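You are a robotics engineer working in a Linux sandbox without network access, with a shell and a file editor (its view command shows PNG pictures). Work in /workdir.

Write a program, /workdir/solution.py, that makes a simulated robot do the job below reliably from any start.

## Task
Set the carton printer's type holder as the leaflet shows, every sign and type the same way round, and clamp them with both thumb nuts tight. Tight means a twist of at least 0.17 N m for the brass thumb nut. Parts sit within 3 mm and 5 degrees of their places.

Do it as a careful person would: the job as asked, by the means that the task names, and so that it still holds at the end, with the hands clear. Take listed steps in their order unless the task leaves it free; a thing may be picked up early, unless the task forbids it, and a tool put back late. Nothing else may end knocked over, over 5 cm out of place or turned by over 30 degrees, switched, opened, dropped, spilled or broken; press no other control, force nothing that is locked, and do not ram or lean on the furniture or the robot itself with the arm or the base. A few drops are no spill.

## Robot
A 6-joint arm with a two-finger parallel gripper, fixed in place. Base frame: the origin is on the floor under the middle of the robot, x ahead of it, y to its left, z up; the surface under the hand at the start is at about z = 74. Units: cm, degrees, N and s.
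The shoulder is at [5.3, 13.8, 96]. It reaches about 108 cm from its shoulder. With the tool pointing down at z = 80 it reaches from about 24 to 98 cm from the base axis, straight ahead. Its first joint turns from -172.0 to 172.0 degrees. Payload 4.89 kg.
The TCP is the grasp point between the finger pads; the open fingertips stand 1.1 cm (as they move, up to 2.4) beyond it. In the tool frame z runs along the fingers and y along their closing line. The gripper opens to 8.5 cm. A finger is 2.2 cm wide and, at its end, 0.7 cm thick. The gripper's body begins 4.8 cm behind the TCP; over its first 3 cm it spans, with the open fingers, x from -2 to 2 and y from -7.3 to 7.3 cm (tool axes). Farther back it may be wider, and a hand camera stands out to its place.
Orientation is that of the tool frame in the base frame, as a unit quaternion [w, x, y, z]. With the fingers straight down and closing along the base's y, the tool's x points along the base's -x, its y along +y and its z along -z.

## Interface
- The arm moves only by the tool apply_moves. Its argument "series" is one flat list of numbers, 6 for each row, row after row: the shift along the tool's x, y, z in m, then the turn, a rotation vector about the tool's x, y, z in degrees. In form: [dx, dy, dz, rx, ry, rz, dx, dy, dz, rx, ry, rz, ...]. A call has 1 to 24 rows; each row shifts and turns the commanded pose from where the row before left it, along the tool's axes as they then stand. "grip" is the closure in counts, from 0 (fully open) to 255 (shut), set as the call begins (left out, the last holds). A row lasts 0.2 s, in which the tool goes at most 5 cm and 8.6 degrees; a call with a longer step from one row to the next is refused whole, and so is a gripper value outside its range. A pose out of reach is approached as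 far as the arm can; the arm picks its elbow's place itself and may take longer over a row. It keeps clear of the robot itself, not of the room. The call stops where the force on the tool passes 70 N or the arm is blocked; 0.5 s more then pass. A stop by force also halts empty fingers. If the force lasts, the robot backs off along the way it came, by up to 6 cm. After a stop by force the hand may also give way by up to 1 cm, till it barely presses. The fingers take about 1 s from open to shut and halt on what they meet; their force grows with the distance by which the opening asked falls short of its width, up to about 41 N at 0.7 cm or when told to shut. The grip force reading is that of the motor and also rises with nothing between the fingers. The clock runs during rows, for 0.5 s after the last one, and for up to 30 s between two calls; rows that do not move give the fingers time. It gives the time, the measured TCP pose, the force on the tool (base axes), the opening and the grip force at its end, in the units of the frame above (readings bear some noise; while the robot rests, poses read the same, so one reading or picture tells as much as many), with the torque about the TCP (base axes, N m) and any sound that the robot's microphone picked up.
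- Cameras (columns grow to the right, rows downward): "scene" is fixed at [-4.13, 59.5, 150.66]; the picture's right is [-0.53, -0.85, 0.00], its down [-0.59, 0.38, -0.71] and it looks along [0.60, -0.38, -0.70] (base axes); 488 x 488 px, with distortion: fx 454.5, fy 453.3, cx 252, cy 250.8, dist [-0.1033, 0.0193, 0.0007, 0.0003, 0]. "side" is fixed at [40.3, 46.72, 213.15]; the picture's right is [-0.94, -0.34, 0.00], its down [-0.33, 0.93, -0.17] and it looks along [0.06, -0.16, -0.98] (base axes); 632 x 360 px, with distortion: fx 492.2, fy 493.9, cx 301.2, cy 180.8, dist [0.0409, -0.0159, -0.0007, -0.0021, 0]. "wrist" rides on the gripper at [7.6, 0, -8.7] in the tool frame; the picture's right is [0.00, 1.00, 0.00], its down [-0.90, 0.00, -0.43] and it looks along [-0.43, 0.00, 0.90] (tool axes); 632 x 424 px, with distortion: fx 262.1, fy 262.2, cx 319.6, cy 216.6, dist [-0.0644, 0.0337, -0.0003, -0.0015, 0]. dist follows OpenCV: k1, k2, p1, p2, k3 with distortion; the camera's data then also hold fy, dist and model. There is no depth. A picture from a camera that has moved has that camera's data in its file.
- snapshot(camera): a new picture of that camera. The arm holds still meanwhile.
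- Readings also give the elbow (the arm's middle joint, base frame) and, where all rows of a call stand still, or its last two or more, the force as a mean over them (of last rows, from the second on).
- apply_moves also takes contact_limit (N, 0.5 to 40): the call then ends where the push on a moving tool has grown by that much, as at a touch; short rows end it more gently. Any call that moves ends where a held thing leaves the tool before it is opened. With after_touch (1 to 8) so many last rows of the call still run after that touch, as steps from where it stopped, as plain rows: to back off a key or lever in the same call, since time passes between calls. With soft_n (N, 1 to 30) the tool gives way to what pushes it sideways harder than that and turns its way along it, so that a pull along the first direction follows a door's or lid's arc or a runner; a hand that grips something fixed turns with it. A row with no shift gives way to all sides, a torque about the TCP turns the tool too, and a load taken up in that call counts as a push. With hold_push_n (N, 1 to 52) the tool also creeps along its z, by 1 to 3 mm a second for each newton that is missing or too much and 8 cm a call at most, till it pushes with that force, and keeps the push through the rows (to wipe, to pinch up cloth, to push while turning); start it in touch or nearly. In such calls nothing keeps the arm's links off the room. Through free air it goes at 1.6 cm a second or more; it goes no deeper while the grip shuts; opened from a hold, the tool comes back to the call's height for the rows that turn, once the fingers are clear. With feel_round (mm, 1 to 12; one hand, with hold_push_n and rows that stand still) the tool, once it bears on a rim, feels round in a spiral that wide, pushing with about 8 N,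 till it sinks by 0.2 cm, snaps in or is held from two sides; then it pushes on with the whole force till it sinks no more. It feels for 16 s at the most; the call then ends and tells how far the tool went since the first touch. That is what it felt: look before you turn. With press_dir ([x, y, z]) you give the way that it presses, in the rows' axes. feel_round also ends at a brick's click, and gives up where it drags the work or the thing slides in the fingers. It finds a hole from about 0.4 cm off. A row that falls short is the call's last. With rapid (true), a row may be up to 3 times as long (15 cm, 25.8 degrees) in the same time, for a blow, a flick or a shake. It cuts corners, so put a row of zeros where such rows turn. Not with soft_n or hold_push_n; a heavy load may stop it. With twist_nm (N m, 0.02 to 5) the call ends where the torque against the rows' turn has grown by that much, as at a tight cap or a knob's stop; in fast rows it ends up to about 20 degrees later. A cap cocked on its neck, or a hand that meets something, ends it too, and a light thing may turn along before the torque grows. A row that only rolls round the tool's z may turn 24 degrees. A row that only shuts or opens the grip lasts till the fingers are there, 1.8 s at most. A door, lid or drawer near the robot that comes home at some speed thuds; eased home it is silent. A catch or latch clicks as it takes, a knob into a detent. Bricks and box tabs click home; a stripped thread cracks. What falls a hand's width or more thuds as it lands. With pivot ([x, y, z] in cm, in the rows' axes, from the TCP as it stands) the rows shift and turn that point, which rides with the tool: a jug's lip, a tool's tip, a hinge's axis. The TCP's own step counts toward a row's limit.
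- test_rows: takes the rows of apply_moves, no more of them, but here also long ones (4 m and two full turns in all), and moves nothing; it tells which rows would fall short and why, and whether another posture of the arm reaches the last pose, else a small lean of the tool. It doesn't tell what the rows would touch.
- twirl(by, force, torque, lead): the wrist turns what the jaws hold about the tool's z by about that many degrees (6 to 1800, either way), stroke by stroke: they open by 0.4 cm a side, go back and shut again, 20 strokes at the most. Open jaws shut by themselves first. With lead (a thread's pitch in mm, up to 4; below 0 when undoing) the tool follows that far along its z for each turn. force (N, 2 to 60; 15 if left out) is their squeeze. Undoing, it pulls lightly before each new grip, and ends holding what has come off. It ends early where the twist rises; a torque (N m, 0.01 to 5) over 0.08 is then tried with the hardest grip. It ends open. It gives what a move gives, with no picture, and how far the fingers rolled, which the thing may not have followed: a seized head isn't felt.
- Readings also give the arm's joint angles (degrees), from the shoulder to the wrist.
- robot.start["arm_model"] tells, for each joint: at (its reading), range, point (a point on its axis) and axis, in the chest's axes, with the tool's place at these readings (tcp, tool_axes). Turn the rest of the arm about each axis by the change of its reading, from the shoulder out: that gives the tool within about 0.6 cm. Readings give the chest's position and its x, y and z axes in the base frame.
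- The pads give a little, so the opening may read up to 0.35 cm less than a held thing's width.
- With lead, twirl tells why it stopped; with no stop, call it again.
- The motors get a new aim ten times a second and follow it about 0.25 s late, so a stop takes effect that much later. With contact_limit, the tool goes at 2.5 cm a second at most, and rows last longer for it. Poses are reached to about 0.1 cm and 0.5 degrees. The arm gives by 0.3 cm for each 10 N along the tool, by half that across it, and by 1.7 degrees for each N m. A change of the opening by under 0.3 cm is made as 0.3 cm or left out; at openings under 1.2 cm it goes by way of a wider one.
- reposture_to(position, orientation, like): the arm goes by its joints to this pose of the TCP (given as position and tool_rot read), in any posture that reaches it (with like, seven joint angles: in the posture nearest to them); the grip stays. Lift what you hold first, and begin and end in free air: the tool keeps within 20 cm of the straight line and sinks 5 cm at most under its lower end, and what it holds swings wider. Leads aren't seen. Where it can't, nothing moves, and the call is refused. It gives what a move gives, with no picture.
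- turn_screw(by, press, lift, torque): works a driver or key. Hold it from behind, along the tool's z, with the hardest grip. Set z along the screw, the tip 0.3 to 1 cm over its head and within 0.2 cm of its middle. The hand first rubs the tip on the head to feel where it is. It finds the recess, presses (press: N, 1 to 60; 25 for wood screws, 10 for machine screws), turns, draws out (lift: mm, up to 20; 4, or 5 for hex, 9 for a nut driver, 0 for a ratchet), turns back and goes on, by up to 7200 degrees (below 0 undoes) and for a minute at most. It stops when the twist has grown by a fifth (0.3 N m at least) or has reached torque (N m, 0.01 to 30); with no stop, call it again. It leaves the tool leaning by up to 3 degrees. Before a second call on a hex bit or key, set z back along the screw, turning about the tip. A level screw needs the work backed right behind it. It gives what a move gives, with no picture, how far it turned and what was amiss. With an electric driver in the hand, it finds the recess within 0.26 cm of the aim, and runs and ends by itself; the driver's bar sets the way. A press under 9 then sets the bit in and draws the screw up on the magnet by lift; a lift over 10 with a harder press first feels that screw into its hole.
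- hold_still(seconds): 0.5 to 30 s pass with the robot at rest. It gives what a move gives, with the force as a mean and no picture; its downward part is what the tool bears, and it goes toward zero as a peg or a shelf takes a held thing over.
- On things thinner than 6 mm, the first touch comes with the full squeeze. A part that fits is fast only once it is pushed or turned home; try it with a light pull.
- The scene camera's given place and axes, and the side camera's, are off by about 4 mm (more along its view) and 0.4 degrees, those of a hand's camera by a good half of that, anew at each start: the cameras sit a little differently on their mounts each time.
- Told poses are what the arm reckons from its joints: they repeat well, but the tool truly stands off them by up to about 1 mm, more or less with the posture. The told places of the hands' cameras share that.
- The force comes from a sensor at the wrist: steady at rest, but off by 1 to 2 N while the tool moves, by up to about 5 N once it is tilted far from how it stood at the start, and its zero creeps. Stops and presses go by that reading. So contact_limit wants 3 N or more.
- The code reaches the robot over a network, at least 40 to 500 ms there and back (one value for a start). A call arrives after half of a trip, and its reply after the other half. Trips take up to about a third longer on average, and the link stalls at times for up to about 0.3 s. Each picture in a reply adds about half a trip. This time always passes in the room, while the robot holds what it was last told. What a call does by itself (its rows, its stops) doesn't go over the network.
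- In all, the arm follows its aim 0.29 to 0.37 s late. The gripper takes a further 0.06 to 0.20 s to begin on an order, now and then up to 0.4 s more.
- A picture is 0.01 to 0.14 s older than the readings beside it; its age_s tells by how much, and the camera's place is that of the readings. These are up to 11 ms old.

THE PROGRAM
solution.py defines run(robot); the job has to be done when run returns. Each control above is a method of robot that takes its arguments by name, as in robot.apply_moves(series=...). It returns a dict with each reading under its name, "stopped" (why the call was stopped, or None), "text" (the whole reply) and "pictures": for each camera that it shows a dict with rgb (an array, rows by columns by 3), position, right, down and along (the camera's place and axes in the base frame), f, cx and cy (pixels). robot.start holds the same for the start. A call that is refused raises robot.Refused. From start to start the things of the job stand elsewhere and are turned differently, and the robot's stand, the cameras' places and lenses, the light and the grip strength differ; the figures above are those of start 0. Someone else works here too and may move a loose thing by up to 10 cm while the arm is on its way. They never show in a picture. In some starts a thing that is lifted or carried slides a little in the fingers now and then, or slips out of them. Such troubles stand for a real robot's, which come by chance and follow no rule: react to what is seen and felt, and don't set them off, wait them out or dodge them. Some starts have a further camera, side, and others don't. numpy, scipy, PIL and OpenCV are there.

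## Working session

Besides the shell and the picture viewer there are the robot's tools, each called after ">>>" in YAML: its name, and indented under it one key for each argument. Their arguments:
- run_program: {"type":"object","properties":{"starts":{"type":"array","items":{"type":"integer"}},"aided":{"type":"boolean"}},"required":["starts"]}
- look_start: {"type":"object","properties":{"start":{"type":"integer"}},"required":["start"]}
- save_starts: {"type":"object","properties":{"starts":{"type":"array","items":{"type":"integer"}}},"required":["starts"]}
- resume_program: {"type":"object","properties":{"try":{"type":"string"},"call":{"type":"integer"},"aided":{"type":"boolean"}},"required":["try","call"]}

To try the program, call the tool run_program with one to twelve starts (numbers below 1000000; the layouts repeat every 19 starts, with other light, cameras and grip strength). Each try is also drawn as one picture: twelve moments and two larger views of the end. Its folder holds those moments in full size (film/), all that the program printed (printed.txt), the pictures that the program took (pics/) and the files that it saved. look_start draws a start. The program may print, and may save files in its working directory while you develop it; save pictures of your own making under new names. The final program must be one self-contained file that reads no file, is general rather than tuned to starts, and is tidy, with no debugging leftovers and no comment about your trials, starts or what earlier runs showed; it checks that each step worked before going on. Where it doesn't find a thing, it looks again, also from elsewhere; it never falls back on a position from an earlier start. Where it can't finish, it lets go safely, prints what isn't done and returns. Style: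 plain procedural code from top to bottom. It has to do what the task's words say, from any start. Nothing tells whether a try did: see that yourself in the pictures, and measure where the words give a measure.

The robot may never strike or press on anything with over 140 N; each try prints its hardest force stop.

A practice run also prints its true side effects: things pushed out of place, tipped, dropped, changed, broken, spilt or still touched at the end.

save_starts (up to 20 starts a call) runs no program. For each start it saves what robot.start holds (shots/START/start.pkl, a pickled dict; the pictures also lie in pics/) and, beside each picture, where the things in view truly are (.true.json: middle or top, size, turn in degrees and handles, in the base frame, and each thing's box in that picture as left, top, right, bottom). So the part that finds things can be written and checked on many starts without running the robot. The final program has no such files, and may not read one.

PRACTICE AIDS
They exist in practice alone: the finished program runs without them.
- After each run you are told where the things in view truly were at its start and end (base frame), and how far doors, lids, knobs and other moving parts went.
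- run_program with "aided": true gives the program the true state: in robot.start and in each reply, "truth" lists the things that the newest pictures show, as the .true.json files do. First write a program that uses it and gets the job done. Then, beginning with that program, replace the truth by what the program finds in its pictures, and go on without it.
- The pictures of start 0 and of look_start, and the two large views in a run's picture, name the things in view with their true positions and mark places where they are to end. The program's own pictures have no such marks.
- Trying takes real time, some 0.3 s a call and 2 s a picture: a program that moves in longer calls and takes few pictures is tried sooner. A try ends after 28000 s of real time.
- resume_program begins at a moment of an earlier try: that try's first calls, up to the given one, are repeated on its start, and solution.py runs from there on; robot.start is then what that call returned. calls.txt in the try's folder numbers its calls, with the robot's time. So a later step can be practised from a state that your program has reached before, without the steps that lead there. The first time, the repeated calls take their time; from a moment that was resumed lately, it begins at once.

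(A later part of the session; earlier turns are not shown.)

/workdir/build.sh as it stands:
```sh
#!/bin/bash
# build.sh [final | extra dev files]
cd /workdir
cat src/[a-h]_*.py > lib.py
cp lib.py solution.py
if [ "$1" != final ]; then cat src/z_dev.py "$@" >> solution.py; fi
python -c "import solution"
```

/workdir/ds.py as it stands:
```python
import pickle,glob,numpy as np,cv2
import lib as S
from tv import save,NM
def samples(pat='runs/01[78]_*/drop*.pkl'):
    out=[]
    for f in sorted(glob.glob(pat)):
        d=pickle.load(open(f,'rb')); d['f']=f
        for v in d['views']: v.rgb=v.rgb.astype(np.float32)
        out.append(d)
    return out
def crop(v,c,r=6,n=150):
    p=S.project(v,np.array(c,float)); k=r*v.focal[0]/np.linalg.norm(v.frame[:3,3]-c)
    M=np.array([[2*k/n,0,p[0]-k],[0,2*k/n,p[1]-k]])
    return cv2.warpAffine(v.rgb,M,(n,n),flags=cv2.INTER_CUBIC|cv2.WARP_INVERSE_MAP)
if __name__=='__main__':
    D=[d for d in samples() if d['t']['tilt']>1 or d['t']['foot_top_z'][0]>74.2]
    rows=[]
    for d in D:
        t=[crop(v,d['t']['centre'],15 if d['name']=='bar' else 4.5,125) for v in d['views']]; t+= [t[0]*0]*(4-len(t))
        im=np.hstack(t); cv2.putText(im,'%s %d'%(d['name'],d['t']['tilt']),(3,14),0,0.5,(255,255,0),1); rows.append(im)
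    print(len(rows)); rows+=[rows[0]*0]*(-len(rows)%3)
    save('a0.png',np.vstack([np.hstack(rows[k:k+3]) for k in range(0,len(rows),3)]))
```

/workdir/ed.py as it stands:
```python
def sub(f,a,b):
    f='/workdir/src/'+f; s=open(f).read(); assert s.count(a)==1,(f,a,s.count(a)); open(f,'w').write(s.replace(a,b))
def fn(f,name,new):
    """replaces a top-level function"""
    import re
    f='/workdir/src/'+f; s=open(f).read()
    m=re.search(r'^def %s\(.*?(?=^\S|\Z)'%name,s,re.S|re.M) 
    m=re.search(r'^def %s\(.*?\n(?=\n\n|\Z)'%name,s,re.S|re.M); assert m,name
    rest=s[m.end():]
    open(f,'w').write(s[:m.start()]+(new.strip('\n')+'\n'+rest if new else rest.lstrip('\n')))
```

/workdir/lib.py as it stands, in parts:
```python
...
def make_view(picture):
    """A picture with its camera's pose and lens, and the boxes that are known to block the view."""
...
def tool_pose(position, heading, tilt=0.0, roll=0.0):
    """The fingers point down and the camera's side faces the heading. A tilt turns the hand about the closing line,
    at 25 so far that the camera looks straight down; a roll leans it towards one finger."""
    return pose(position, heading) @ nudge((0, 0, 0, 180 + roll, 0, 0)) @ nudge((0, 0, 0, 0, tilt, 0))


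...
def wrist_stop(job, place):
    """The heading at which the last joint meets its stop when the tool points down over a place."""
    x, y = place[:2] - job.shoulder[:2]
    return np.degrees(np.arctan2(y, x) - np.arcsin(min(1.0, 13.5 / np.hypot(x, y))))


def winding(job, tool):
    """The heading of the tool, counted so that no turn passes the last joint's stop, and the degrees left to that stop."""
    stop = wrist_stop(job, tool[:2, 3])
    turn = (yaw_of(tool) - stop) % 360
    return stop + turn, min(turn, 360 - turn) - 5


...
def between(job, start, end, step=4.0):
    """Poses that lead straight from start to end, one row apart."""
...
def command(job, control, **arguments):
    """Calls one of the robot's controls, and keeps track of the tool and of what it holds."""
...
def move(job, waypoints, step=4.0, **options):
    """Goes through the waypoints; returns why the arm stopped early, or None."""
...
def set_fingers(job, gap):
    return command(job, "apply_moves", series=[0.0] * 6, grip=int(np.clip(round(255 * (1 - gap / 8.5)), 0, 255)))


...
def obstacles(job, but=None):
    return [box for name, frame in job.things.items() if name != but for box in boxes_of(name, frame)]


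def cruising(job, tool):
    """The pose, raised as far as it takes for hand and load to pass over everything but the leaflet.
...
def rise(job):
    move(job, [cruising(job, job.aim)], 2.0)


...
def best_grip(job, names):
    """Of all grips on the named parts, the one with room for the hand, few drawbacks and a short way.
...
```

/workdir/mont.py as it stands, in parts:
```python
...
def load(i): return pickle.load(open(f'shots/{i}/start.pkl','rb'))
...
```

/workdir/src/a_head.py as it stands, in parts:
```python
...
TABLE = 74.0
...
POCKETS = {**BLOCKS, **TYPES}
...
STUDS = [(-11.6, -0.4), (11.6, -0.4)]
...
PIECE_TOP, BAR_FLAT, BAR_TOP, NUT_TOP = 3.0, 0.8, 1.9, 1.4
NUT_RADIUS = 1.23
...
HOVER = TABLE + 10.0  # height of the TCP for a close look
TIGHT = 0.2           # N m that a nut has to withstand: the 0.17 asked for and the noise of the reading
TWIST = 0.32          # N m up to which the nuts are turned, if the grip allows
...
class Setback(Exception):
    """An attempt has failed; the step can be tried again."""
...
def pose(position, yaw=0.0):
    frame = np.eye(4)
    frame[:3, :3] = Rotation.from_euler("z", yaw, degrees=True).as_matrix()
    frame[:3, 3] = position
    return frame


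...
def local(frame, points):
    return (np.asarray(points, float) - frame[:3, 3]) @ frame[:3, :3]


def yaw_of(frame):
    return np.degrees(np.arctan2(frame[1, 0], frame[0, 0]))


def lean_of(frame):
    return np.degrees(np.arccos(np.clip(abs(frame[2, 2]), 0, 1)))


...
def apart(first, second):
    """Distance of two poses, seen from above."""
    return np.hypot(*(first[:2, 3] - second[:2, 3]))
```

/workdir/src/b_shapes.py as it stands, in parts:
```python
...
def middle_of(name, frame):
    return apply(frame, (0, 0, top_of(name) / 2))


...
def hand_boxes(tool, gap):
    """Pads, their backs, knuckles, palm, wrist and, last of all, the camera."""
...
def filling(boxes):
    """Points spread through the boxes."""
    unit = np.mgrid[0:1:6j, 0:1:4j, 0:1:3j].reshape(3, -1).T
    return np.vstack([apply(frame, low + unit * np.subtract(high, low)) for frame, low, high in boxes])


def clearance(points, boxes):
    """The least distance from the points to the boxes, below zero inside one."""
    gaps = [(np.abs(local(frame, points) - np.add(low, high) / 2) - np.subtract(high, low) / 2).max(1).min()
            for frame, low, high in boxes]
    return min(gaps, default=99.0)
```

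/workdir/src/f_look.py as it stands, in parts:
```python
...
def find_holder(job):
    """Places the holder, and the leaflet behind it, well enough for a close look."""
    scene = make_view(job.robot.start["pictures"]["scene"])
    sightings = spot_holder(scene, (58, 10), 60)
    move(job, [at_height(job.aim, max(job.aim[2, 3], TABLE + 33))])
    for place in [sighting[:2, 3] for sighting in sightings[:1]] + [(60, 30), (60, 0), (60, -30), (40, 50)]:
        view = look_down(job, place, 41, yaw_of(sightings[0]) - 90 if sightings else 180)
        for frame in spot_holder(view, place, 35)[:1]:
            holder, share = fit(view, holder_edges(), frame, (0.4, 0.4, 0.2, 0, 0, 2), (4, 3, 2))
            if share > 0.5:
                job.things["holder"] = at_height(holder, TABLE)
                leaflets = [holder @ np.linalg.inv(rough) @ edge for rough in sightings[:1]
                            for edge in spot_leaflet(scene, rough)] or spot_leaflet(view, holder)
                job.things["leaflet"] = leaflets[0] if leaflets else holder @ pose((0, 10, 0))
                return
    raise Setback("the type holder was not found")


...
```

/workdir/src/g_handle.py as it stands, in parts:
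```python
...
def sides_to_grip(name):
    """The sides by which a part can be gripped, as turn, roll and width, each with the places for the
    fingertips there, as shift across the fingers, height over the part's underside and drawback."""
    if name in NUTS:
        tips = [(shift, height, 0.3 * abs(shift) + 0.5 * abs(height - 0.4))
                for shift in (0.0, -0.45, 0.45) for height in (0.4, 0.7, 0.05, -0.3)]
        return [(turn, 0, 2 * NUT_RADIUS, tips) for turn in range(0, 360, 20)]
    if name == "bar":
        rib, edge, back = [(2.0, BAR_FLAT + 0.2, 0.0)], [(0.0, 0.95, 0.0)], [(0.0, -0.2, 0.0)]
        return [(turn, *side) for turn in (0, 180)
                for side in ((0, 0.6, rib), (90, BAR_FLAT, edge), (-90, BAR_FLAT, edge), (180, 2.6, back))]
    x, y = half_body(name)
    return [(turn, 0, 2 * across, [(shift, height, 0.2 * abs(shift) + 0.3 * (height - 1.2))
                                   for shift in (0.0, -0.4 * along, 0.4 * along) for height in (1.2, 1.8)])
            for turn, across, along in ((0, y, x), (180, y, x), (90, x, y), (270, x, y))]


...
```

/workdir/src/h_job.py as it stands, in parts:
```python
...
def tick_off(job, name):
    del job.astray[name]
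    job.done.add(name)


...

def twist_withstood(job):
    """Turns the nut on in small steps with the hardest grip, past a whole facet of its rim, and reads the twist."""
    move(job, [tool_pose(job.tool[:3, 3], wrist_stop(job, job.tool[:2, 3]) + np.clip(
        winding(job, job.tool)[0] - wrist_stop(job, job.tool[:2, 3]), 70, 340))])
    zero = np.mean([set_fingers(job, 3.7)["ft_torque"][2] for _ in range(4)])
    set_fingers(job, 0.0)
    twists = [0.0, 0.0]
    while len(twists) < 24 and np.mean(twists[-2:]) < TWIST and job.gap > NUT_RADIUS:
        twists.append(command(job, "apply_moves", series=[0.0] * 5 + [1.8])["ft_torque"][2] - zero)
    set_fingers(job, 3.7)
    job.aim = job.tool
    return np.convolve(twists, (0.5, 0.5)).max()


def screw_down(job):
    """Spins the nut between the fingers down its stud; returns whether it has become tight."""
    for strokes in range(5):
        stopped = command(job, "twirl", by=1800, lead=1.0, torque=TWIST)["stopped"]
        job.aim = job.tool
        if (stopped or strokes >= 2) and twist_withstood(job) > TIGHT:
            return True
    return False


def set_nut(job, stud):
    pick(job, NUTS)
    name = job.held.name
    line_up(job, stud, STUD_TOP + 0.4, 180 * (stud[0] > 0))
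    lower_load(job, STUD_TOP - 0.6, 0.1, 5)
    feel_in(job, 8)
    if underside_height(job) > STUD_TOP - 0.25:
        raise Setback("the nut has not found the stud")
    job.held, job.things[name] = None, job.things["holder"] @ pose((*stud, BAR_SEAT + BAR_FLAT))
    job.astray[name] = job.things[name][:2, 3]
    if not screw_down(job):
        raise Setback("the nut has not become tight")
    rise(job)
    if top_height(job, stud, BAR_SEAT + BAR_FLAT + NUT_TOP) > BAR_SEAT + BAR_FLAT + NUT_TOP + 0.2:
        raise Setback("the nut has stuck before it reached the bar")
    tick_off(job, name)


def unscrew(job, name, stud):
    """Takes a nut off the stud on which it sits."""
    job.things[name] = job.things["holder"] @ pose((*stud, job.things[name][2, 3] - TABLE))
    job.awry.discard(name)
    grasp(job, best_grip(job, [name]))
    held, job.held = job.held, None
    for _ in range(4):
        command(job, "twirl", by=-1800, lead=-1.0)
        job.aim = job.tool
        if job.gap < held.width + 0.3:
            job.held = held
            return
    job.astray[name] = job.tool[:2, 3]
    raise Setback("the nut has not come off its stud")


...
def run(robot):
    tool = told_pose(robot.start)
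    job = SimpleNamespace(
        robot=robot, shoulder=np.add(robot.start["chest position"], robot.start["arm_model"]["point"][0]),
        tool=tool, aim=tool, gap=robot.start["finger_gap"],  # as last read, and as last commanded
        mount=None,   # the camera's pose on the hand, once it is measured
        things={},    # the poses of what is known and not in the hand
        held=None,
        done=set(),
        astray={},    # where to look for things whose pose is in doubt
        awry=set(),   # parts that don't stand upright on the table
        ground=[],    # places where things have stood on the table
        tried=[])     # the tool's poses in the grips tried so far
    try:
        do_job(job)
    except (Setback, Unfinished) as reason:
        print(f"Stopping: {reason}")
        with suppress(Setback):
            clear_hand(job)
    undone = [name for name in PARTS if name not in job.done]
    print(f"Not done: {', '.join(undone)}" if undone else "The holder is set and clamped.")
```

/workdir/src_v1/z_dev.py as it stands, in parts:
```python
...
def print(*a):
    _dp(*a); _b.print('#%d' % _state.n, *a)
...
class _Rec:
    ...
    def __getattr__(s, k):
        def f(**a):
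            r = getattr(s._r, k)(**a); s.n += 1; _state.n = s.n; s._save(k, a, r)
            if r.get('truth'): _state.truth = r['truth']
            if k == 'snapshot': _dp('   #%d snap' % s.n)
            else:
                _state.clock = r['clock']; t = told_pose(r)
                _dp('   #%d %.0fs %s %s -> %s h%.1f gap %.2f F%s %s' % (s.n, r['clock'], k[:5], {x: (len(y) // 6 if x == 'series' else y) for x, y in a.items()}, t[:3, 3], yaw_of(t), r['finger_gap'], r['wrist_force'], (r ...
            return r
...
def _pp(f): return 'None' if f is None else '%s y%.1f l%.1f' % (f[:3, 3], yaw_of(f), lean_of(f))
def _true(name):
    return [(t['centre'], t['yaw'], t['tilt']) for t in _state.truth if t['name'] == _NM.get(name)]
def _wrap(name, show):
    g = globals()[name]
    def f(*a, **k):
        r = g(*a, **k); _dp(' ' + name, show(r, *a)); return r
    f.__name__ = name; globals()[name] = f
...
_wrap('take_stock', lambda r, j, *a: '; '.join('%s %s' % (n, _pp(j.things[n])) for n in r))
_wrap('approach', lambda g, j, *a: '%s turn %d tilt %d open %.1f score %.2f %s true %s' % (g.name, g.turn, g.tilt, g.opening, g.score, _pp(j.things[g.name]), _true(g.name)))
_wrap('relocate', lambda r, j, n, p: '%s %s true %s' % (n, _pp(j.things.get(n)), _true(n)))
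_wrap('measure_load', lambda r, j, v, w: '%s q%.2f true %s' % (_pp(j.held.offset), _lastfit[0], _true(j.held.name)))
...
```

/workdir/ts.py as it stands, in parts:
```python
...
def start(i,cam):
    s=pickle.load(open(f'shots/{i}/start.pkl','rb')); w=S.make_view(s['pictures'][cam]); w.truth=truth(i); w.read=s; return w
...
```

```bash
cd /workdir && python - <<'E'
from ed import *
fn('h_job.py','twist_withstood','''
def twist_withstood(job):
    """Turns the nut on in small steps with the hardest grip, past a whole facet of its rim, and reads the twist."""
    heading = max(winding(job, job.tool)[0], wrist_stop(job, job.tool[:2, 3]) + 70)
    move(job, [tool_pose(job.tool[:3, 3], heading)])
    zero = np.mean([set_fingers(job, 3.7)["ft_torque"][2] for _ in range(4)])
    set_fingers(job, 0.0)
    twists = [0.0, 0.0]
    while len(twists) < 24 and np.mean(twists[-2:]) < TWIST and job.gap > NUT_RADIUS:
        twists.append(command(job, "apply_moves", series=[0.0] * 5 + [1.8])["ft_torque"][2] - zero)
    set_fingers(job, 3.7)
    job.aim = job.tool
    return np.convolve(twists, (0.5, 0.5)).max()
''')
fn('h_job.py','screw_down','''
def screw_down(job):
    """Spins the nut between the fingers down its stud; returns the twist that it withstands in the end."""
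    twist = 0.0
    for rounds in range(5):
        stopped = command(job, "twirl", by=1800, lead=1.0, torque=TWIST)["stopped"]
        job.aim = job.tool
        if stopped or rounds >= 2:
            twist = max(twist, twist_withstood(job))
        if twist > 1.25 * TIGHT:
            break
    return twist
''')
sub('h_job.py','''    if not screw_down(job):
        raise Setback("the nut has not become tight")
    rise(job)
''','''    twist = screw_down(job)
    if twist < TIGHT / 2:
        raise Setback("the nut turns without getting tight")
    rise(job)
''')
sub('h_job.py','''        raise Setback("the nut has stuck before it reached the bar")
    tick_off(job, name)''','''        raise Setback("the nut has stuck before it reached the bar")
    print(f"{name} withstands {twist:.2f} N m")
    job.slack += [name] * bool(twist < TIGHT)
    tick_off(job, name)''')
sub('h_job.py','''    job.things[name] = job.things["holder"] @ pose((*stud, job.things[name][2, 3] - TABLE))
''','''    height = middle_of(name, job.things[name])[2] - NUT_TOP / 2 - TABLE
    job.things[name] = job.things["holder"] @ pose((*stud, height))
''')
sub('h_job.py','''        done=set(),
''','''        done=set(),
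        slack=[],     # nuts that are on, but that the fingers could not get tight
''')
sub('h_job.py','if name not in job.done]\n    print(f"Not done','if name not in job.done or name in job.slack]\n    print(f"Not done')
sub('a_head.py','''TIGHT = 0.2           # N m that a nut has to withstand: the 0.17 asked for and the noise of the reading''','''TIGHT = 0.17          # N m that a nut has to withstand''')
sub('f_look.py','''scene = make_view(job.robot.start["pictures"]["scene"])''','''scene = make_view(job.robot.snapshot(camera="scene")["pictures"]["scene"])''')
sub('z_dev.py','''_wrap('approach', lambda g, j, *a: '%s turn %d tilt %d open %.1f score %.2f %s true %s' % (g.name, g.turn, g.tilt, g.opening, g.score, _pp(j.things[g.name]), _true(g.name)))
_wrap('relocate', lambda r, j, n, p: '%s %s true %s' % (n, _pp(j.things.get(n)), _true(n)))''','''_wrap('best_grip', lambda g, j, *a: '%s direct %d tilt %d roll %d lean %.0f w %.1f open %.1f drawback %.2f room %.2f tool %s part %s true %s' % (g.name, g.direct, g.tilt, g.roll, lean_of(g.tool), g.width, g.opening, g.drawback, clearance(filling(hand_boxes(g.tool, g.opening)), obstacles(j, g.name)), _pp(g.tool), _pp(j.things[g.name]), _true(g.name)))
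def _mid(n, f): return 'None' if f is None else '%s y%.0f tilt %.0f' % (middle_of(n, f), yaw_of(f), np.degrees(np.arccos(np.clip(f[2, 2], -1, 1))))
def _rel(r, j, n, p):
    tr = sorted(_true(n), key=lambda t: np.hypot(*(t[0][:2] - (j.things[n][:2, 3] if n in j.things else p))))[:1]
    if n in j.awry or n not in j.things or (tr and tr[0][2] > 2): print('DEV', n, _mid(n, j.things.get(n)), 'true', tr, 'awry' * (n in j.awry))
    return '%s %s true %s' % (n, _mid(n, j.things.get(n)), _true(n))
_wrap('relocate', _rel)
_wrap('locate', lambda r, n, *a: '%s q%.2f %s' % (n, r[1], _mid(n, r[0])))
_wrap('upside_down', lambda r, *a: str(r))
_wrap('twist_withstood', lambda r, *a: '%.2f' % r)
_wrap('refind_holder', lambda r, j: _pp(j.things['holder']))''')
sub('z_dev.py','''r['wrist_force'], (r['stopped']''','''r['wrist_force'], ('Tz %.2f ' % r['ft_torque'][2]) * (a.get('series', [0])[-1] == 1.8) + (r['stopped']''')
E
cat > src/x_notwirl.py <<'E'

def screw_down(job):
    set_fingers(job, 3.5); return 0.3
_th = top_height
def top_height(job, place, expected):
    return expected if tuple(place) in STUDS else _th(job, place, expected)
E
cat > src/x_inject.py <<'E'

import random as _random
_inj = SimpleNamespace(rng=None, seen={}, P=0.6, step=4.0)
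_lu = line_up
def line_up(job, place, height, turn):
    if _inj.rng is None: _inj.rng = _random.Random(int(abs(job.robot.start['position'][0] * 1000)) + SEED)
    rng, name = _inj.rng, job.held.name
    _inj.seen[name] = _inj.seen.get(name, 0) + 1
    if _inj.seen[name] == 1 and rng.random() < (PROB if name in POCKETS else PROB2):
        holder = job.things['holder']
        target = cruising(job, holder @ pose((*place, 2), turn) @ np.linalg.inv(job.held.offset))
        path = [job.aim] + between(job, job.aim, target, STEP)
        near = [q for q, p in enumerate(path) if apart(p, target) < 14]; i = max(0, rng.choice(near) - 1)
        move(job, [path[i]])
        held, job.held = job.held, None
        move(job, [path[min(i + 3, len(path) - 1)]], STEP, grip=int(255 * (1 - (held.width + 1.0) / 8.5)))
        job.astray[name] = job.tool[:2, 3]
        raise Setback(f"INJECT {name} at {local(holder, job.tool[:3, 3])[:2]}")
    return _lu(job, place, height, turn)
E
echo "SEED, PROB, PROB2, STEP = 1, 0.6, 1.0, 4.0" > src/x_par.py
export OMP_NUM_THREADS=1; ./build.sh src/x_par.py src/x_inject.py src/x_notwirl.py && sh r15.sh | cut -c1-110
```

```text
16/drop00 2         q 0.53 err [-0.  -0.1 -0. ] tilt 0/0 dyaw -0 z 76.6 16s
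10/drop03 2         q 0.78 err [-0.1 -0.3 -0.1] tilt 178/180 dyaw 2 z 75.5 17s
15/drop00 2         q 0.65 err [-0.1 -0.2  0. ] tilt 88/90 dyaw -4 z 75.4 15s
16/drop02 4         q 0.44 err [-0.1 -0.2  0.5] tilt 49/50 dyaw -11 z 78.4 16s
10/drop06 4         q 0.61 err [-0.1 -0.1  0. ] tilt 0/0 dyaw -1 z 75.5 17s
10/drop07 4         q 0.64 err [-0.1 -0.1  0. ] tilt 0/0 dyaw 0 z 75.5 15s
17/drop03 4         q 0.63 err [ 0.1 -0.2 -0. ] tilt 0/0 dyaw 0 z 76.6 16s
16/drop01 7         q 0.65 err [-0.  -0.1 -0.1] tilt 0/0 dyaw -1 z 77.1 17s
10/drop05 7         q 0.57 err [-0.1 -0.1 -0.1] tilt 0/0 dyaw 0 z 77.1 18s
17/drop02 7         q 0.65 err [-0.  -0.2  0. ] tilt 91/90 dyaw 1 z 75.4 16s
10/drop04 F         q 0.21 err [-0.1 -0.7  0.2] tilt 74/57 dyaw 77 z 76.4 18s
17/drop00 F         q 0.56 err [-0.1 -0.3  0. ] tilt 0/0 dyaw -2 z 75.5 15s
17/drop01 F         q 0.56 err [-0.  -0.1 -0.1] tilt 0/0 dyaw 1 z 77.1 14s
14/drop00 R         q 0.58 err [ 0.  -0.2  0. ] tilt 0/0 dyaw 0 z 75.5 18s
14/drop01 R         q 0.48 err [-0.  -0.1 -0.1] tilt 0/0 dyaw -0 z 77.1 15s
16/drop03 R         q 0.72 err [-0.1 -0.1 -0.1] tilt 179/180 dyaw 179 z 75.5 16s
10/drop08 R         q 0.46 err [-0.1  0.1  0.4] tilt 0/0 dyaw -3 z 75.5 17s
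17/drop04 R         q 0.68 err [ 0.  -0.2  0. ] tilt 90/90 dyaw -0 z 75.4 15s
10/drop02 arrows    q 0.69 err [ 0.  0. -0.] tilt 14/15 dyaw -0 z 76.3 23s
14/drop02 bar       q 0.65 err [0.  0.1 0.1] tilt 0/2 dyaw -0 z 79.3 22s
16/drop04 bar       q 1.06 err [-0.3 -0.2  0. ] tilt 0/0 dyaw -180 z 74.9 19s
16/drop05 bar       q 0.30 err [ 0.3  0.3 -0. ] tilt 132/132 dyaw -180 z 74.9 21s
18/drop00 bar       q 1.10 err [-0.1 -0.1  0. ] tilt 0/0 dyaw -0 z 74.9 20s
18/drop01 bar       q 0.73 err [-0.  -0.2  0.1] tilt 0/0 dyaw -0 z 79.0 21s
15/drop01 bar       q 1.10 err [-0.2 -0.2  0. ] tilt 0/0 dyaw -0 z 74.9 22s
15/drop02 bar       q 0.44 err [ 0.1  0.1 -0. ] tilt 132/132 dyaw -0 z 74.9 20s
17/drop05 bar       q 1.11 err [-0.2 -0.1  0. ] tilt 0/0 dyaw 180 z 74.9 19s
17/drop06 bar       q 1.04 err [0.  0.1 0. ] tilt 0/132 dyaw 1 z 74.9 18s
10/drop01 glass     q 0.61 err [-0.1 -0.1 -0. ] tilt 34/32 dyaw 0 z 78.1 23s
6/drop00 one nut   q 0.80 err [-0.  -0.1 -0. ] tilt 0/0 dyaw -82 z 74.7 19s
6/drop01 one nut   q 0.76 err [-0.1 -0.  -0. ] tilt 0/0 dyaw -53 z 74.7 18s
6/drop02 one nut   q 0.74 err [-0.1 -0.  -0. ] tilt 0/0 dyaw -143 z 74.7 17s
14/drop03 one nut   q 0.81 err [ 0.1 -0.  -0. ] tilt 0/0 dyaw 10 z 74.7 13s
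14/drop04 one nut   q 0.49 err [ 0.1 -0.1 -0. ] tilt 131/133 dyaw -135 z 75.4 13s
16/drop06 one nut   q 0.76 err [-0.1 -0.2 -0. ] tilt 180/180 dyaw 86 z 74.7 18s
18/drop02 one nut   q 0.69 err [-0.  -0.1 -0. ] tilt 180/180 dyaw -24 z 75.8 12s
10/drop09 one nut   q 0.73 err [-0.1 -0.1 -0. ] tilt 0/0 dyaw -39 z 75.8 14s
15/drop03 one nut   q 0.53 err [ 0.  -0.  -0.1] tilt 88/90 dyaw -6 z 75.3 13s
17/drop07 one nut   q 0.46 err [ 14.4 -22.8   1.6] tilt 0/0 dyaw -111 z 74.7 16s
6/drop03 other nut q 0.62 err [-2.1  6.6  1.1] tilt 180/0 dyaw -136 z 74.7 20s
14/drop05 other nut q 0.61 err [-0.1 -0.1  0.1] tilt 0/0 dyaw -146 z 76.3 17s
16/drop07 other nut q 0.71 err [-0.1 -0.1 -0.1] tilt 0/0 dyaw -27 z 76.3 17s
18/drop03 other nut q 0.82 err [ 0.  -0.2  0. ] tilt 0/0 dyaw 30 z 74.7 16s
18/drop04 other nut q 0.68 err [ 0.  -0.1 -0.3] tilt 180/167 dyaw -93 z 76.1 17s
10/drop10 other nut q 0.75 err [ 0.  -0.1 -0. ] tilt 180/180 dyaw 136 z 74.7 18s
15/drop04 other nut q 0.79 err [ 0.1 -0.1 -0. ] tilt 180/180 dyaw -12 z 74.7 17s
10/drop00 umbrella  q 0.60 err [-0.1 -0.1  0.1] tilt 20/19 dyaw -1 z 76.2 22s
```

```bash
cd /workdir && cat > t20.py <<'E'
from ds import *
from lib import *
import time,rp
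loc={**pickle.load(open('loc0.pkl','rb')),**pickle.load(open('loc1.pkl','rb'))}
sh={}
for d in samples():
    run=d['f'].split('/')[1]
    if run not in sh:
        s=pickle.load(open(f'runs/{run}/log.pkl','rb'))[2]; sh[run]=np.add(s["chest position"], s["arm_model"]["point"][0])
    n=d['name']; F=loc[d['f']]
    if d['t']['tilt']<1 and d['t']['foot_top_z'][0]<74.2: continue
    job=SimpleNamespace(shoulder=sh[run],things={**d['things'],n:F},awry={n},tried=[],aim=d['views'][-1].tool,held=None,gap=8.5)
    t=time.time(); out=[]
    for k in range(2):
        g=best_grip(job,[n]); job.tried.append(g.tool)
        out.append('tilt %4d roll %3d lean %2.0f (cam %3.0f) w %.1f/%.1f room %.2f low %.1f'%(g.tilt,g.roll,lean_of(g.tool),np.degrees(np.arcsin(g.tool[2,0])),g.width,g.opening,clearance(filling(hand_boxes(g.tool,g.opening)),obstacles(job,n)),filling(hand_boxes(g.tool,g.width))[:,2].min()-74))
    print(d['f'][14:-4],'%-9s %3d z%.1f'%(n,d['t']['tilt'],d['t']['centre'][2]),' | '.join(out),'%.1fs'%((time.time()-t)/2))
E
OMP_NUM_THREADS=1 python t20.py
```

```text
10/drop00 umbrella   19 z76.2 tilt   15 roll   0 lean  5 (cam  -5) w 4.8/7.0 room 1.63 low 2.1 | tilt    0 roll   0 lean 20 (cam   0) w 4.4/6.6 room 2.07 low 1.0 0.2s
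10/drop01 glass      32 z78.1 tilt  -30 roll   0 lean  4 (cam   4) w 4.4/6.6 room 0.56 low 4.0 | tilt   30 roll   0 lean  4 (cam  -4) w 4.4/6.6 room 0.56 low 4.0 0.2s
10/drop02 arrows     15 z76.3 tilt  -15 roll   0 lean  8 (cam  -3) w 4.4/6.6 room 1.23 low 1.8 | tilt   30 roll   0 lean 25 (cam  22) w 4.8/7.0 room 0.73 low 1.5 0.4s
10/drop03 2         180 z75.5 tilt  150 roll   0 lean 31 (cam -31) w 2.8/5.0 room 0.69 low 1.0 | tilt  150 roll   0 lean 31 (cam -31) w 4.4/6.6 room 0.70 low 1.6 0.2s
10/drop04 F          57 z76.4 tilt  -75 roll   0 lean  2 (cam  -1) w 2.8/5.0 room -0.10 low 2.1 | tilt  -75 roll   0 lean  2 (cam  -1) w 2.8/5.0 room -0.10 low 2.1 0.6s
10/drop05 7           0 z77.1 tilt    0 roll   0 lean  0 (cam   0) w 3.6/5.8 room 1.38 low 2.7 | tilt    0 roll   0 lean  0 (cam   0) w 3.6/5.8 room 1.38 low 2.7 0.1s
10/drop09 one nut     0 z75.8 tilt    0 roll   0 lean  0 (cam   0) w 2.5/4.7 room 0.44 low 1.8 | tilt    0 roll   0 lean  0 (cam   0) w 2.5/4.7 room 0.44 low 1.8 4.6s
10/drop10 other nut 180 z74.7 tilt  150 roll   0 lean 30 (cam -30) w 2.5/4.7 room 0.98 low 0.4 | tilt  150 roll   0 lean 30 (cam -30) w 2.5/4.7 room 1.77 low 0.4 1.2s
14/drop01 R           0 z77.1 tilt    0 roll   0 lean  0 (cam   0) w 3.6/4.4 room 0.52 low 2.7 | tilt    0 roll   0 lean  0 (cam   0) w 3.6/4.4 room 0.52 low 2.7 0.5s
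14/drop02 bar         2 z79.3 tilt    0 roll   0 lean  0 (cam   0) w 0.6/2.8 room 1.44 low 5.5 | tilt    0 roll   0 lean  0 (cam   0) w 0.6/2.8 room 1.42 low 5.5 0.1s
14/drop04 one nut   133 z75.4 tilt  120 roll   0 lean 11 (cam -11) w 2.5/4.7 room 0.54 low 1.1 | tilt  135 roll   0 lean 18 (cam   2) w 2.5/4.7 room 0.63 low 0.6 1.5s
14/drop05 other nut   0 z76.3 tilt  -30 roll   0 lean 30 (cam -30) w 2.5/3.3 room -0.03 low 2.4 | tilt   30 roll   0 lean 30 (cam  30) w 2.5/3.3 room -0.03 low 2.4 23.2s
15/drop00 2          90 z75.4 tilt   60 roll   0 lean 28 (cam -28) w 3.6/5.8 room 2.09 low 0.3 | tilt   90 roll   0 lean  2 (cam   2) w 3.6/5.8 room 2.86 low 0.6 0.2s
15/drop02 bar       132 z74.9 tilt  -30 roll -90 lean 50 (cam -22) w 0.8/1.6 room -0.40 low 0.8 | tilt   30 roll  90 lean 50 (cam  22) w 0.8/1.6 room -0.40 low 0.8 0.6s
15/drop03 one nut    90 z75.3 tilt   75 roll   0 lean 17 (cam -13) w 2.5/4.7 room 0.83 low 0.3 | tilt   60 roll   0 lean 29 (cam -28) w 2.5/4.7 room 0.34 low 0.2 0.9s
15/drop04 other nut 180 z74.7 tilt  150 roll   0 lean 30 (cam -30) w 2.5/4.7 room 0.63 low 0.4 | tilt  165 roll   0 lean 15 (cam -15) w 2.5/4.7 room 0.49 low 0.4 2.0s
16/drop00 2           0 z76.6 tilt    0 roll   0 lean  0 (cam   0) w 3.6/5.2 room 0.55 low 2.3 | tilt    0 roll   0 lean  0 (cam   0) w 3.6/5.2 room 0.55 low 2.3 0.3s
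16/drop01 7           0 z77.1 tilt    0 roll   0 lean  0 (cam   0) w 2.8/5.0 room 0.64 low 2.7 | tilt    0 roll   0 lean  0 (cam   0) w 2.8/5.0 room 0.64 low 2.7 0.2s
16/drop02 4          50 z78.4 tilt  -30 roll   0 lean 20 (cam  19) w 3.6/5.8 room 0.96 low 4.1 | tilt   45 roll   0 lean  8 (cam  -4) w 3.6/5.8 room 0.73 low 4.4 0.1s
16/drop03 R         180 z75.5 tilt  150 roll   0 lean 31 (cam -31) w 4.4/6.6 room 1.10 low 1.0 | tilt  150 roll   0 lean 31 (cam -31) w 2.8/5.0 room 1.14 low 1.1 0.2s
16/drop05 bar       132 z74.9 tilt    0 roll -90 lean 42 (cam   0) w 0.8/1.6 room -0.37 low 0.9 | tilt    0 roll  90 lean 42 (cam   0) w 0.8/1.6 room -0.37 low 0.9 0.4s
16/drop06 one nut   180 z74.7 tilt  150 roll   0 lean 30 (cam -30) w 2.5/4.7 room 0.51 low 0.4 | tilt -150 roll   0 lean 30 (cam  30) w 2.5/4.7 room 1.09 low 0.4 1.6s
16/drop07 other nut   0 z76.3 tilt    0 roll   0 lean  0 (cam   0) w 2.5/3.3 room 0.35 low 1.9 | tilt    0 roll   0 lean  0 (cam   0) w 2.5/4.7 room 0.25 low 1.9 6.5s
17/drop01 F           0 z77.1 tilt    0 roll   0 lean  0 (cam   0) w 3.6/5.8 room 1.58 low 2.7 | tilt    0 roll   0 lean  0 (cam   0) w 2.8/5.0 room 1.48 low 2.7 0.2s
17/drop02 7          90 z75.4 tilt   60 roll   0 lean 31 (cam -31) w 3.6/5.8 room 0.81 low 0.7 | tilt  -45 roll   0 lean 46 (cam  46) w 3.6/5.8 room 0.79 low 0.6 0.1s
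17/drop03 4           0 z76.6 tilt    0 roll   0 lean  0 (cam   0) w 2.8/5.0 room 0.87 low 2.3 | tilt    0 roll   0 lean  0 (cam   0) w 2.8/5.0 room 0.87 low 2.3 0.1s
17/drop04 R          90 z75.4 tilt   60 roll   0 lean 30 (cam -30) w 3.6/5.8 room 0.59 low 0.7 | tilt  -45 roll   0 lean 45 (cam  45) w 3.6/5.8 room 0.67 low 0.6 0.1s
17/drop06 bar       132 z74.9 tilt    0 roll   0 lean  0 (cam   0) w 0.6/2.8 room 0.64 low 1.0 | tilt    0 roll   0 lean  0 (cam   0) w 0.6/2.8 room 1.57 low 1.0 0.1s
18/drop01 bar         0 z79.0 tilt    0 roll   0 lean  0 (cam   0) w 0.6/2.8 room 1.06 low 5.2 | tilt    0 roll   0 lean  0 (cam   0) w 0.6/2.8 room 1.03 low 5.2 0.1s
18/drop02 one nut   180 z75.8 tilt  165 roll   0 lean 15 (cam -15) w 2.5/4.7 room 0.09 low 1.8 | tilt -165 roll   0 lean 15 (cam  15) w 2.5/4.7 room 0.09 low 1.8 18.4s
18/drop04 other nut 167 z76.1 tilt -180 roll   0 lean  0 (cam   0) w 2.5/4.7 room 0.15 low 1.8 | tilt -180 roll   0 lean  0 (cam   0) w 2.5/4.7 room 0.15 low 1.8 19.4s
```

```bash
cd /workdir && python - <<'E'
from ed import *
sub('g_handle.py','''        rib, edge, back = [(2.0, BAR_FLAT + 0.2, 0.0)], [(0.0, 0.95, 0.0)], [(0.0, -0.2, 0.0)]
        return [(turn, *side) for turn in (0, 180)
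                for side in ((0, 0.6, rib), (90, BAR_FLAT, edge), (-90, BAR_FLAT, edge), (180, 2.6, back))]
''','''        rib = (0, 0.6, [(2.0, BAR_FLAT + 0.2, 0.0)])
        others = [(roll, width, [(shift, height, drawback + 0.06 * abs(shift)) for shift in (0.0, -5.0, 5.0)])
                  for roll, width, height, drawback in ((90, 0.8, 0.95, 0.0), (-90, 0.8, 0.95, 0.0), (70, 1.5, 0.85, 0.8),
                                                        (-70, 1.5, 0.85, 0.8), (180, 2.6, -0.2, 0.0))]
        return [(turn, *side) for turn in (0, 180) for side in [rib, *others]]
''')
sub('g_handle.py','(0.4, 0.7, 0.05, -0.3)','(0.4, 0.7, 0.9, 0.05, -0.3)')
E
./build.sh src/x_par.py src/x_inject.py src/x_notwirl.py && OMP_NUM_THREADS=1 python t20.py | grep "bar\|nut"
```

```text
10/drop09 one nut     0 z75.8 tilt    0 roll   0 lean  0 (cam   0) w 2.5/4.7 room 0.44 low 2.0 | tilt    0 roll   0 lean  0 (cam   0) w 2.5/4.7 room 0.44 low 2.0 5.0s
10/drop10 other nut 180 z74.7 tilt  150 roll   0 lean 30 (cam -30) w 2.5/4.7 room 0.98 low 0.4 | tilt  150 roll   0 lean 30 (cam -30) w 2.5/4.7 room 1.77 low 0.4 1.8s
14/drop02 bar         2 z79.3 tilt    0 roll   0 lean  0 (cam   0) w 0.6/2.8 room 1.44 low 5.5 | tilt    0 roll   0 lean  0 (cam   0) w 0.6/2.8 room 1.42 low 5.5 0.1s
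14/drop04 one nut   133 z75.4 tilt  120 roll   0 lean 11 (cam -11) w 2.5/4.7 room 0.54 low 1.1 | tilt  135 roll   0 lean 18 (cam   2) w 2.5/4.7 room 0.63 low 0.6 1.7s
14/drop05 other nut   0 z76.3 tilt  -30 roll   0 lean 30 (cam -30) w 2.5/3.3 room -0.03 low 2.6 | tilt   30 roll   0 lean 30 (cam  30) w 2.5/3.3 room -0.03 low 2.6 26.0s
15/drop02 bar       132 z74.9 tilt   15 roll -90 lean 44 (cam  11) w 0.8/3.0 room 0.98 low 0.9 | tilt  -15 roll  90 lean 44 (cam -11) w 0.8/3.0 room 0.98 low 0.9 0.5s
15/drop03 one nut    90 z75.3 tilt   75 roll   0 lean 17 (cam -13) w 2.5/4.7 room 0.83 low 0.3 | tilt   60 roll   0 lean 29 (cam -28) w 2.5/4.7 room 0.34 low 0.2 1.1s
15/drop04 other nut 180 z74.7 tilt  150 roll   0 lean 30 (cam -30) w 2.5/4.7 room 0.63 low 0.4 | tilt  165 roll   0 lean 15 (cam -15) w 2.5/4.7 room 0.49 low 0.4 2.2s
16/drop05 bar       132 z74.9 tilt    0 roll -90 lean 42 (cam   0) w 0.8/1.6 room -0.37 low 0.9 | tilt    0 roll  90 lean 42 (cam   0) w 0.8/1.6 room -0.37 low 0.9 0.7s
16/drop06 one nut   180 z74.7 tilt  150 roll   0 lean 30 (cam -30) w 2.5/4.7 room 0.51 low 0.4 | tilt -150 roll   0 lean 30 (cam  30) w 2.5/4.7 room 1.09 low 0.4 2.1s
16/drop07 other nut   0 z76.3 tilt    0 roll   0 lean  0 (cam   0) w 2.5/3.3 room 0.35 low 1.9 | tilt    0 roll   0 lean  0 (cam   0) w 2.5/4.7 room 0.25 low 1.9 7.4s
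17/drop06 bar       132 z74.9 tilt    0 roll   0 lean  0 (cam   0) w 0.6/2.8 room 0.64 low 1.0 | tilt    0 roll   0 lean  0 (cam   0) w 0.6/2.8 room 1.57 low 1.0 0.2s
18/drop01 bar         0 z79.0 tilt    0 roll   0 lean  0 (cam   0) w 0.6/2.8 room 1.06 low 5.2 | tilt    0 roll   0 lean  0 (cam   0) w 0.6/2.8 room 1.03 low 5.2 0.1s
18/drop02 one nut   180 z75.8 tilt  165 roll   0 lean 15 (cam -15) w 2.5/4.7 room 0.09 low 1.8 | tilt  165 roll   0 lean 15 (cam -15) w 2.5/4.7 room 0.09 low 2.0 24.1s
18/drop04 other nut 167 z76.1 tilt  165 roll   0 lean 15 (cam -15) w 2.5/4.7 room 0.09 low 2.0 | tilt  165 roll   0 lean 15 (cam -15) w 2.5/4.7 room 0.06 low 2.0 23.7s
```

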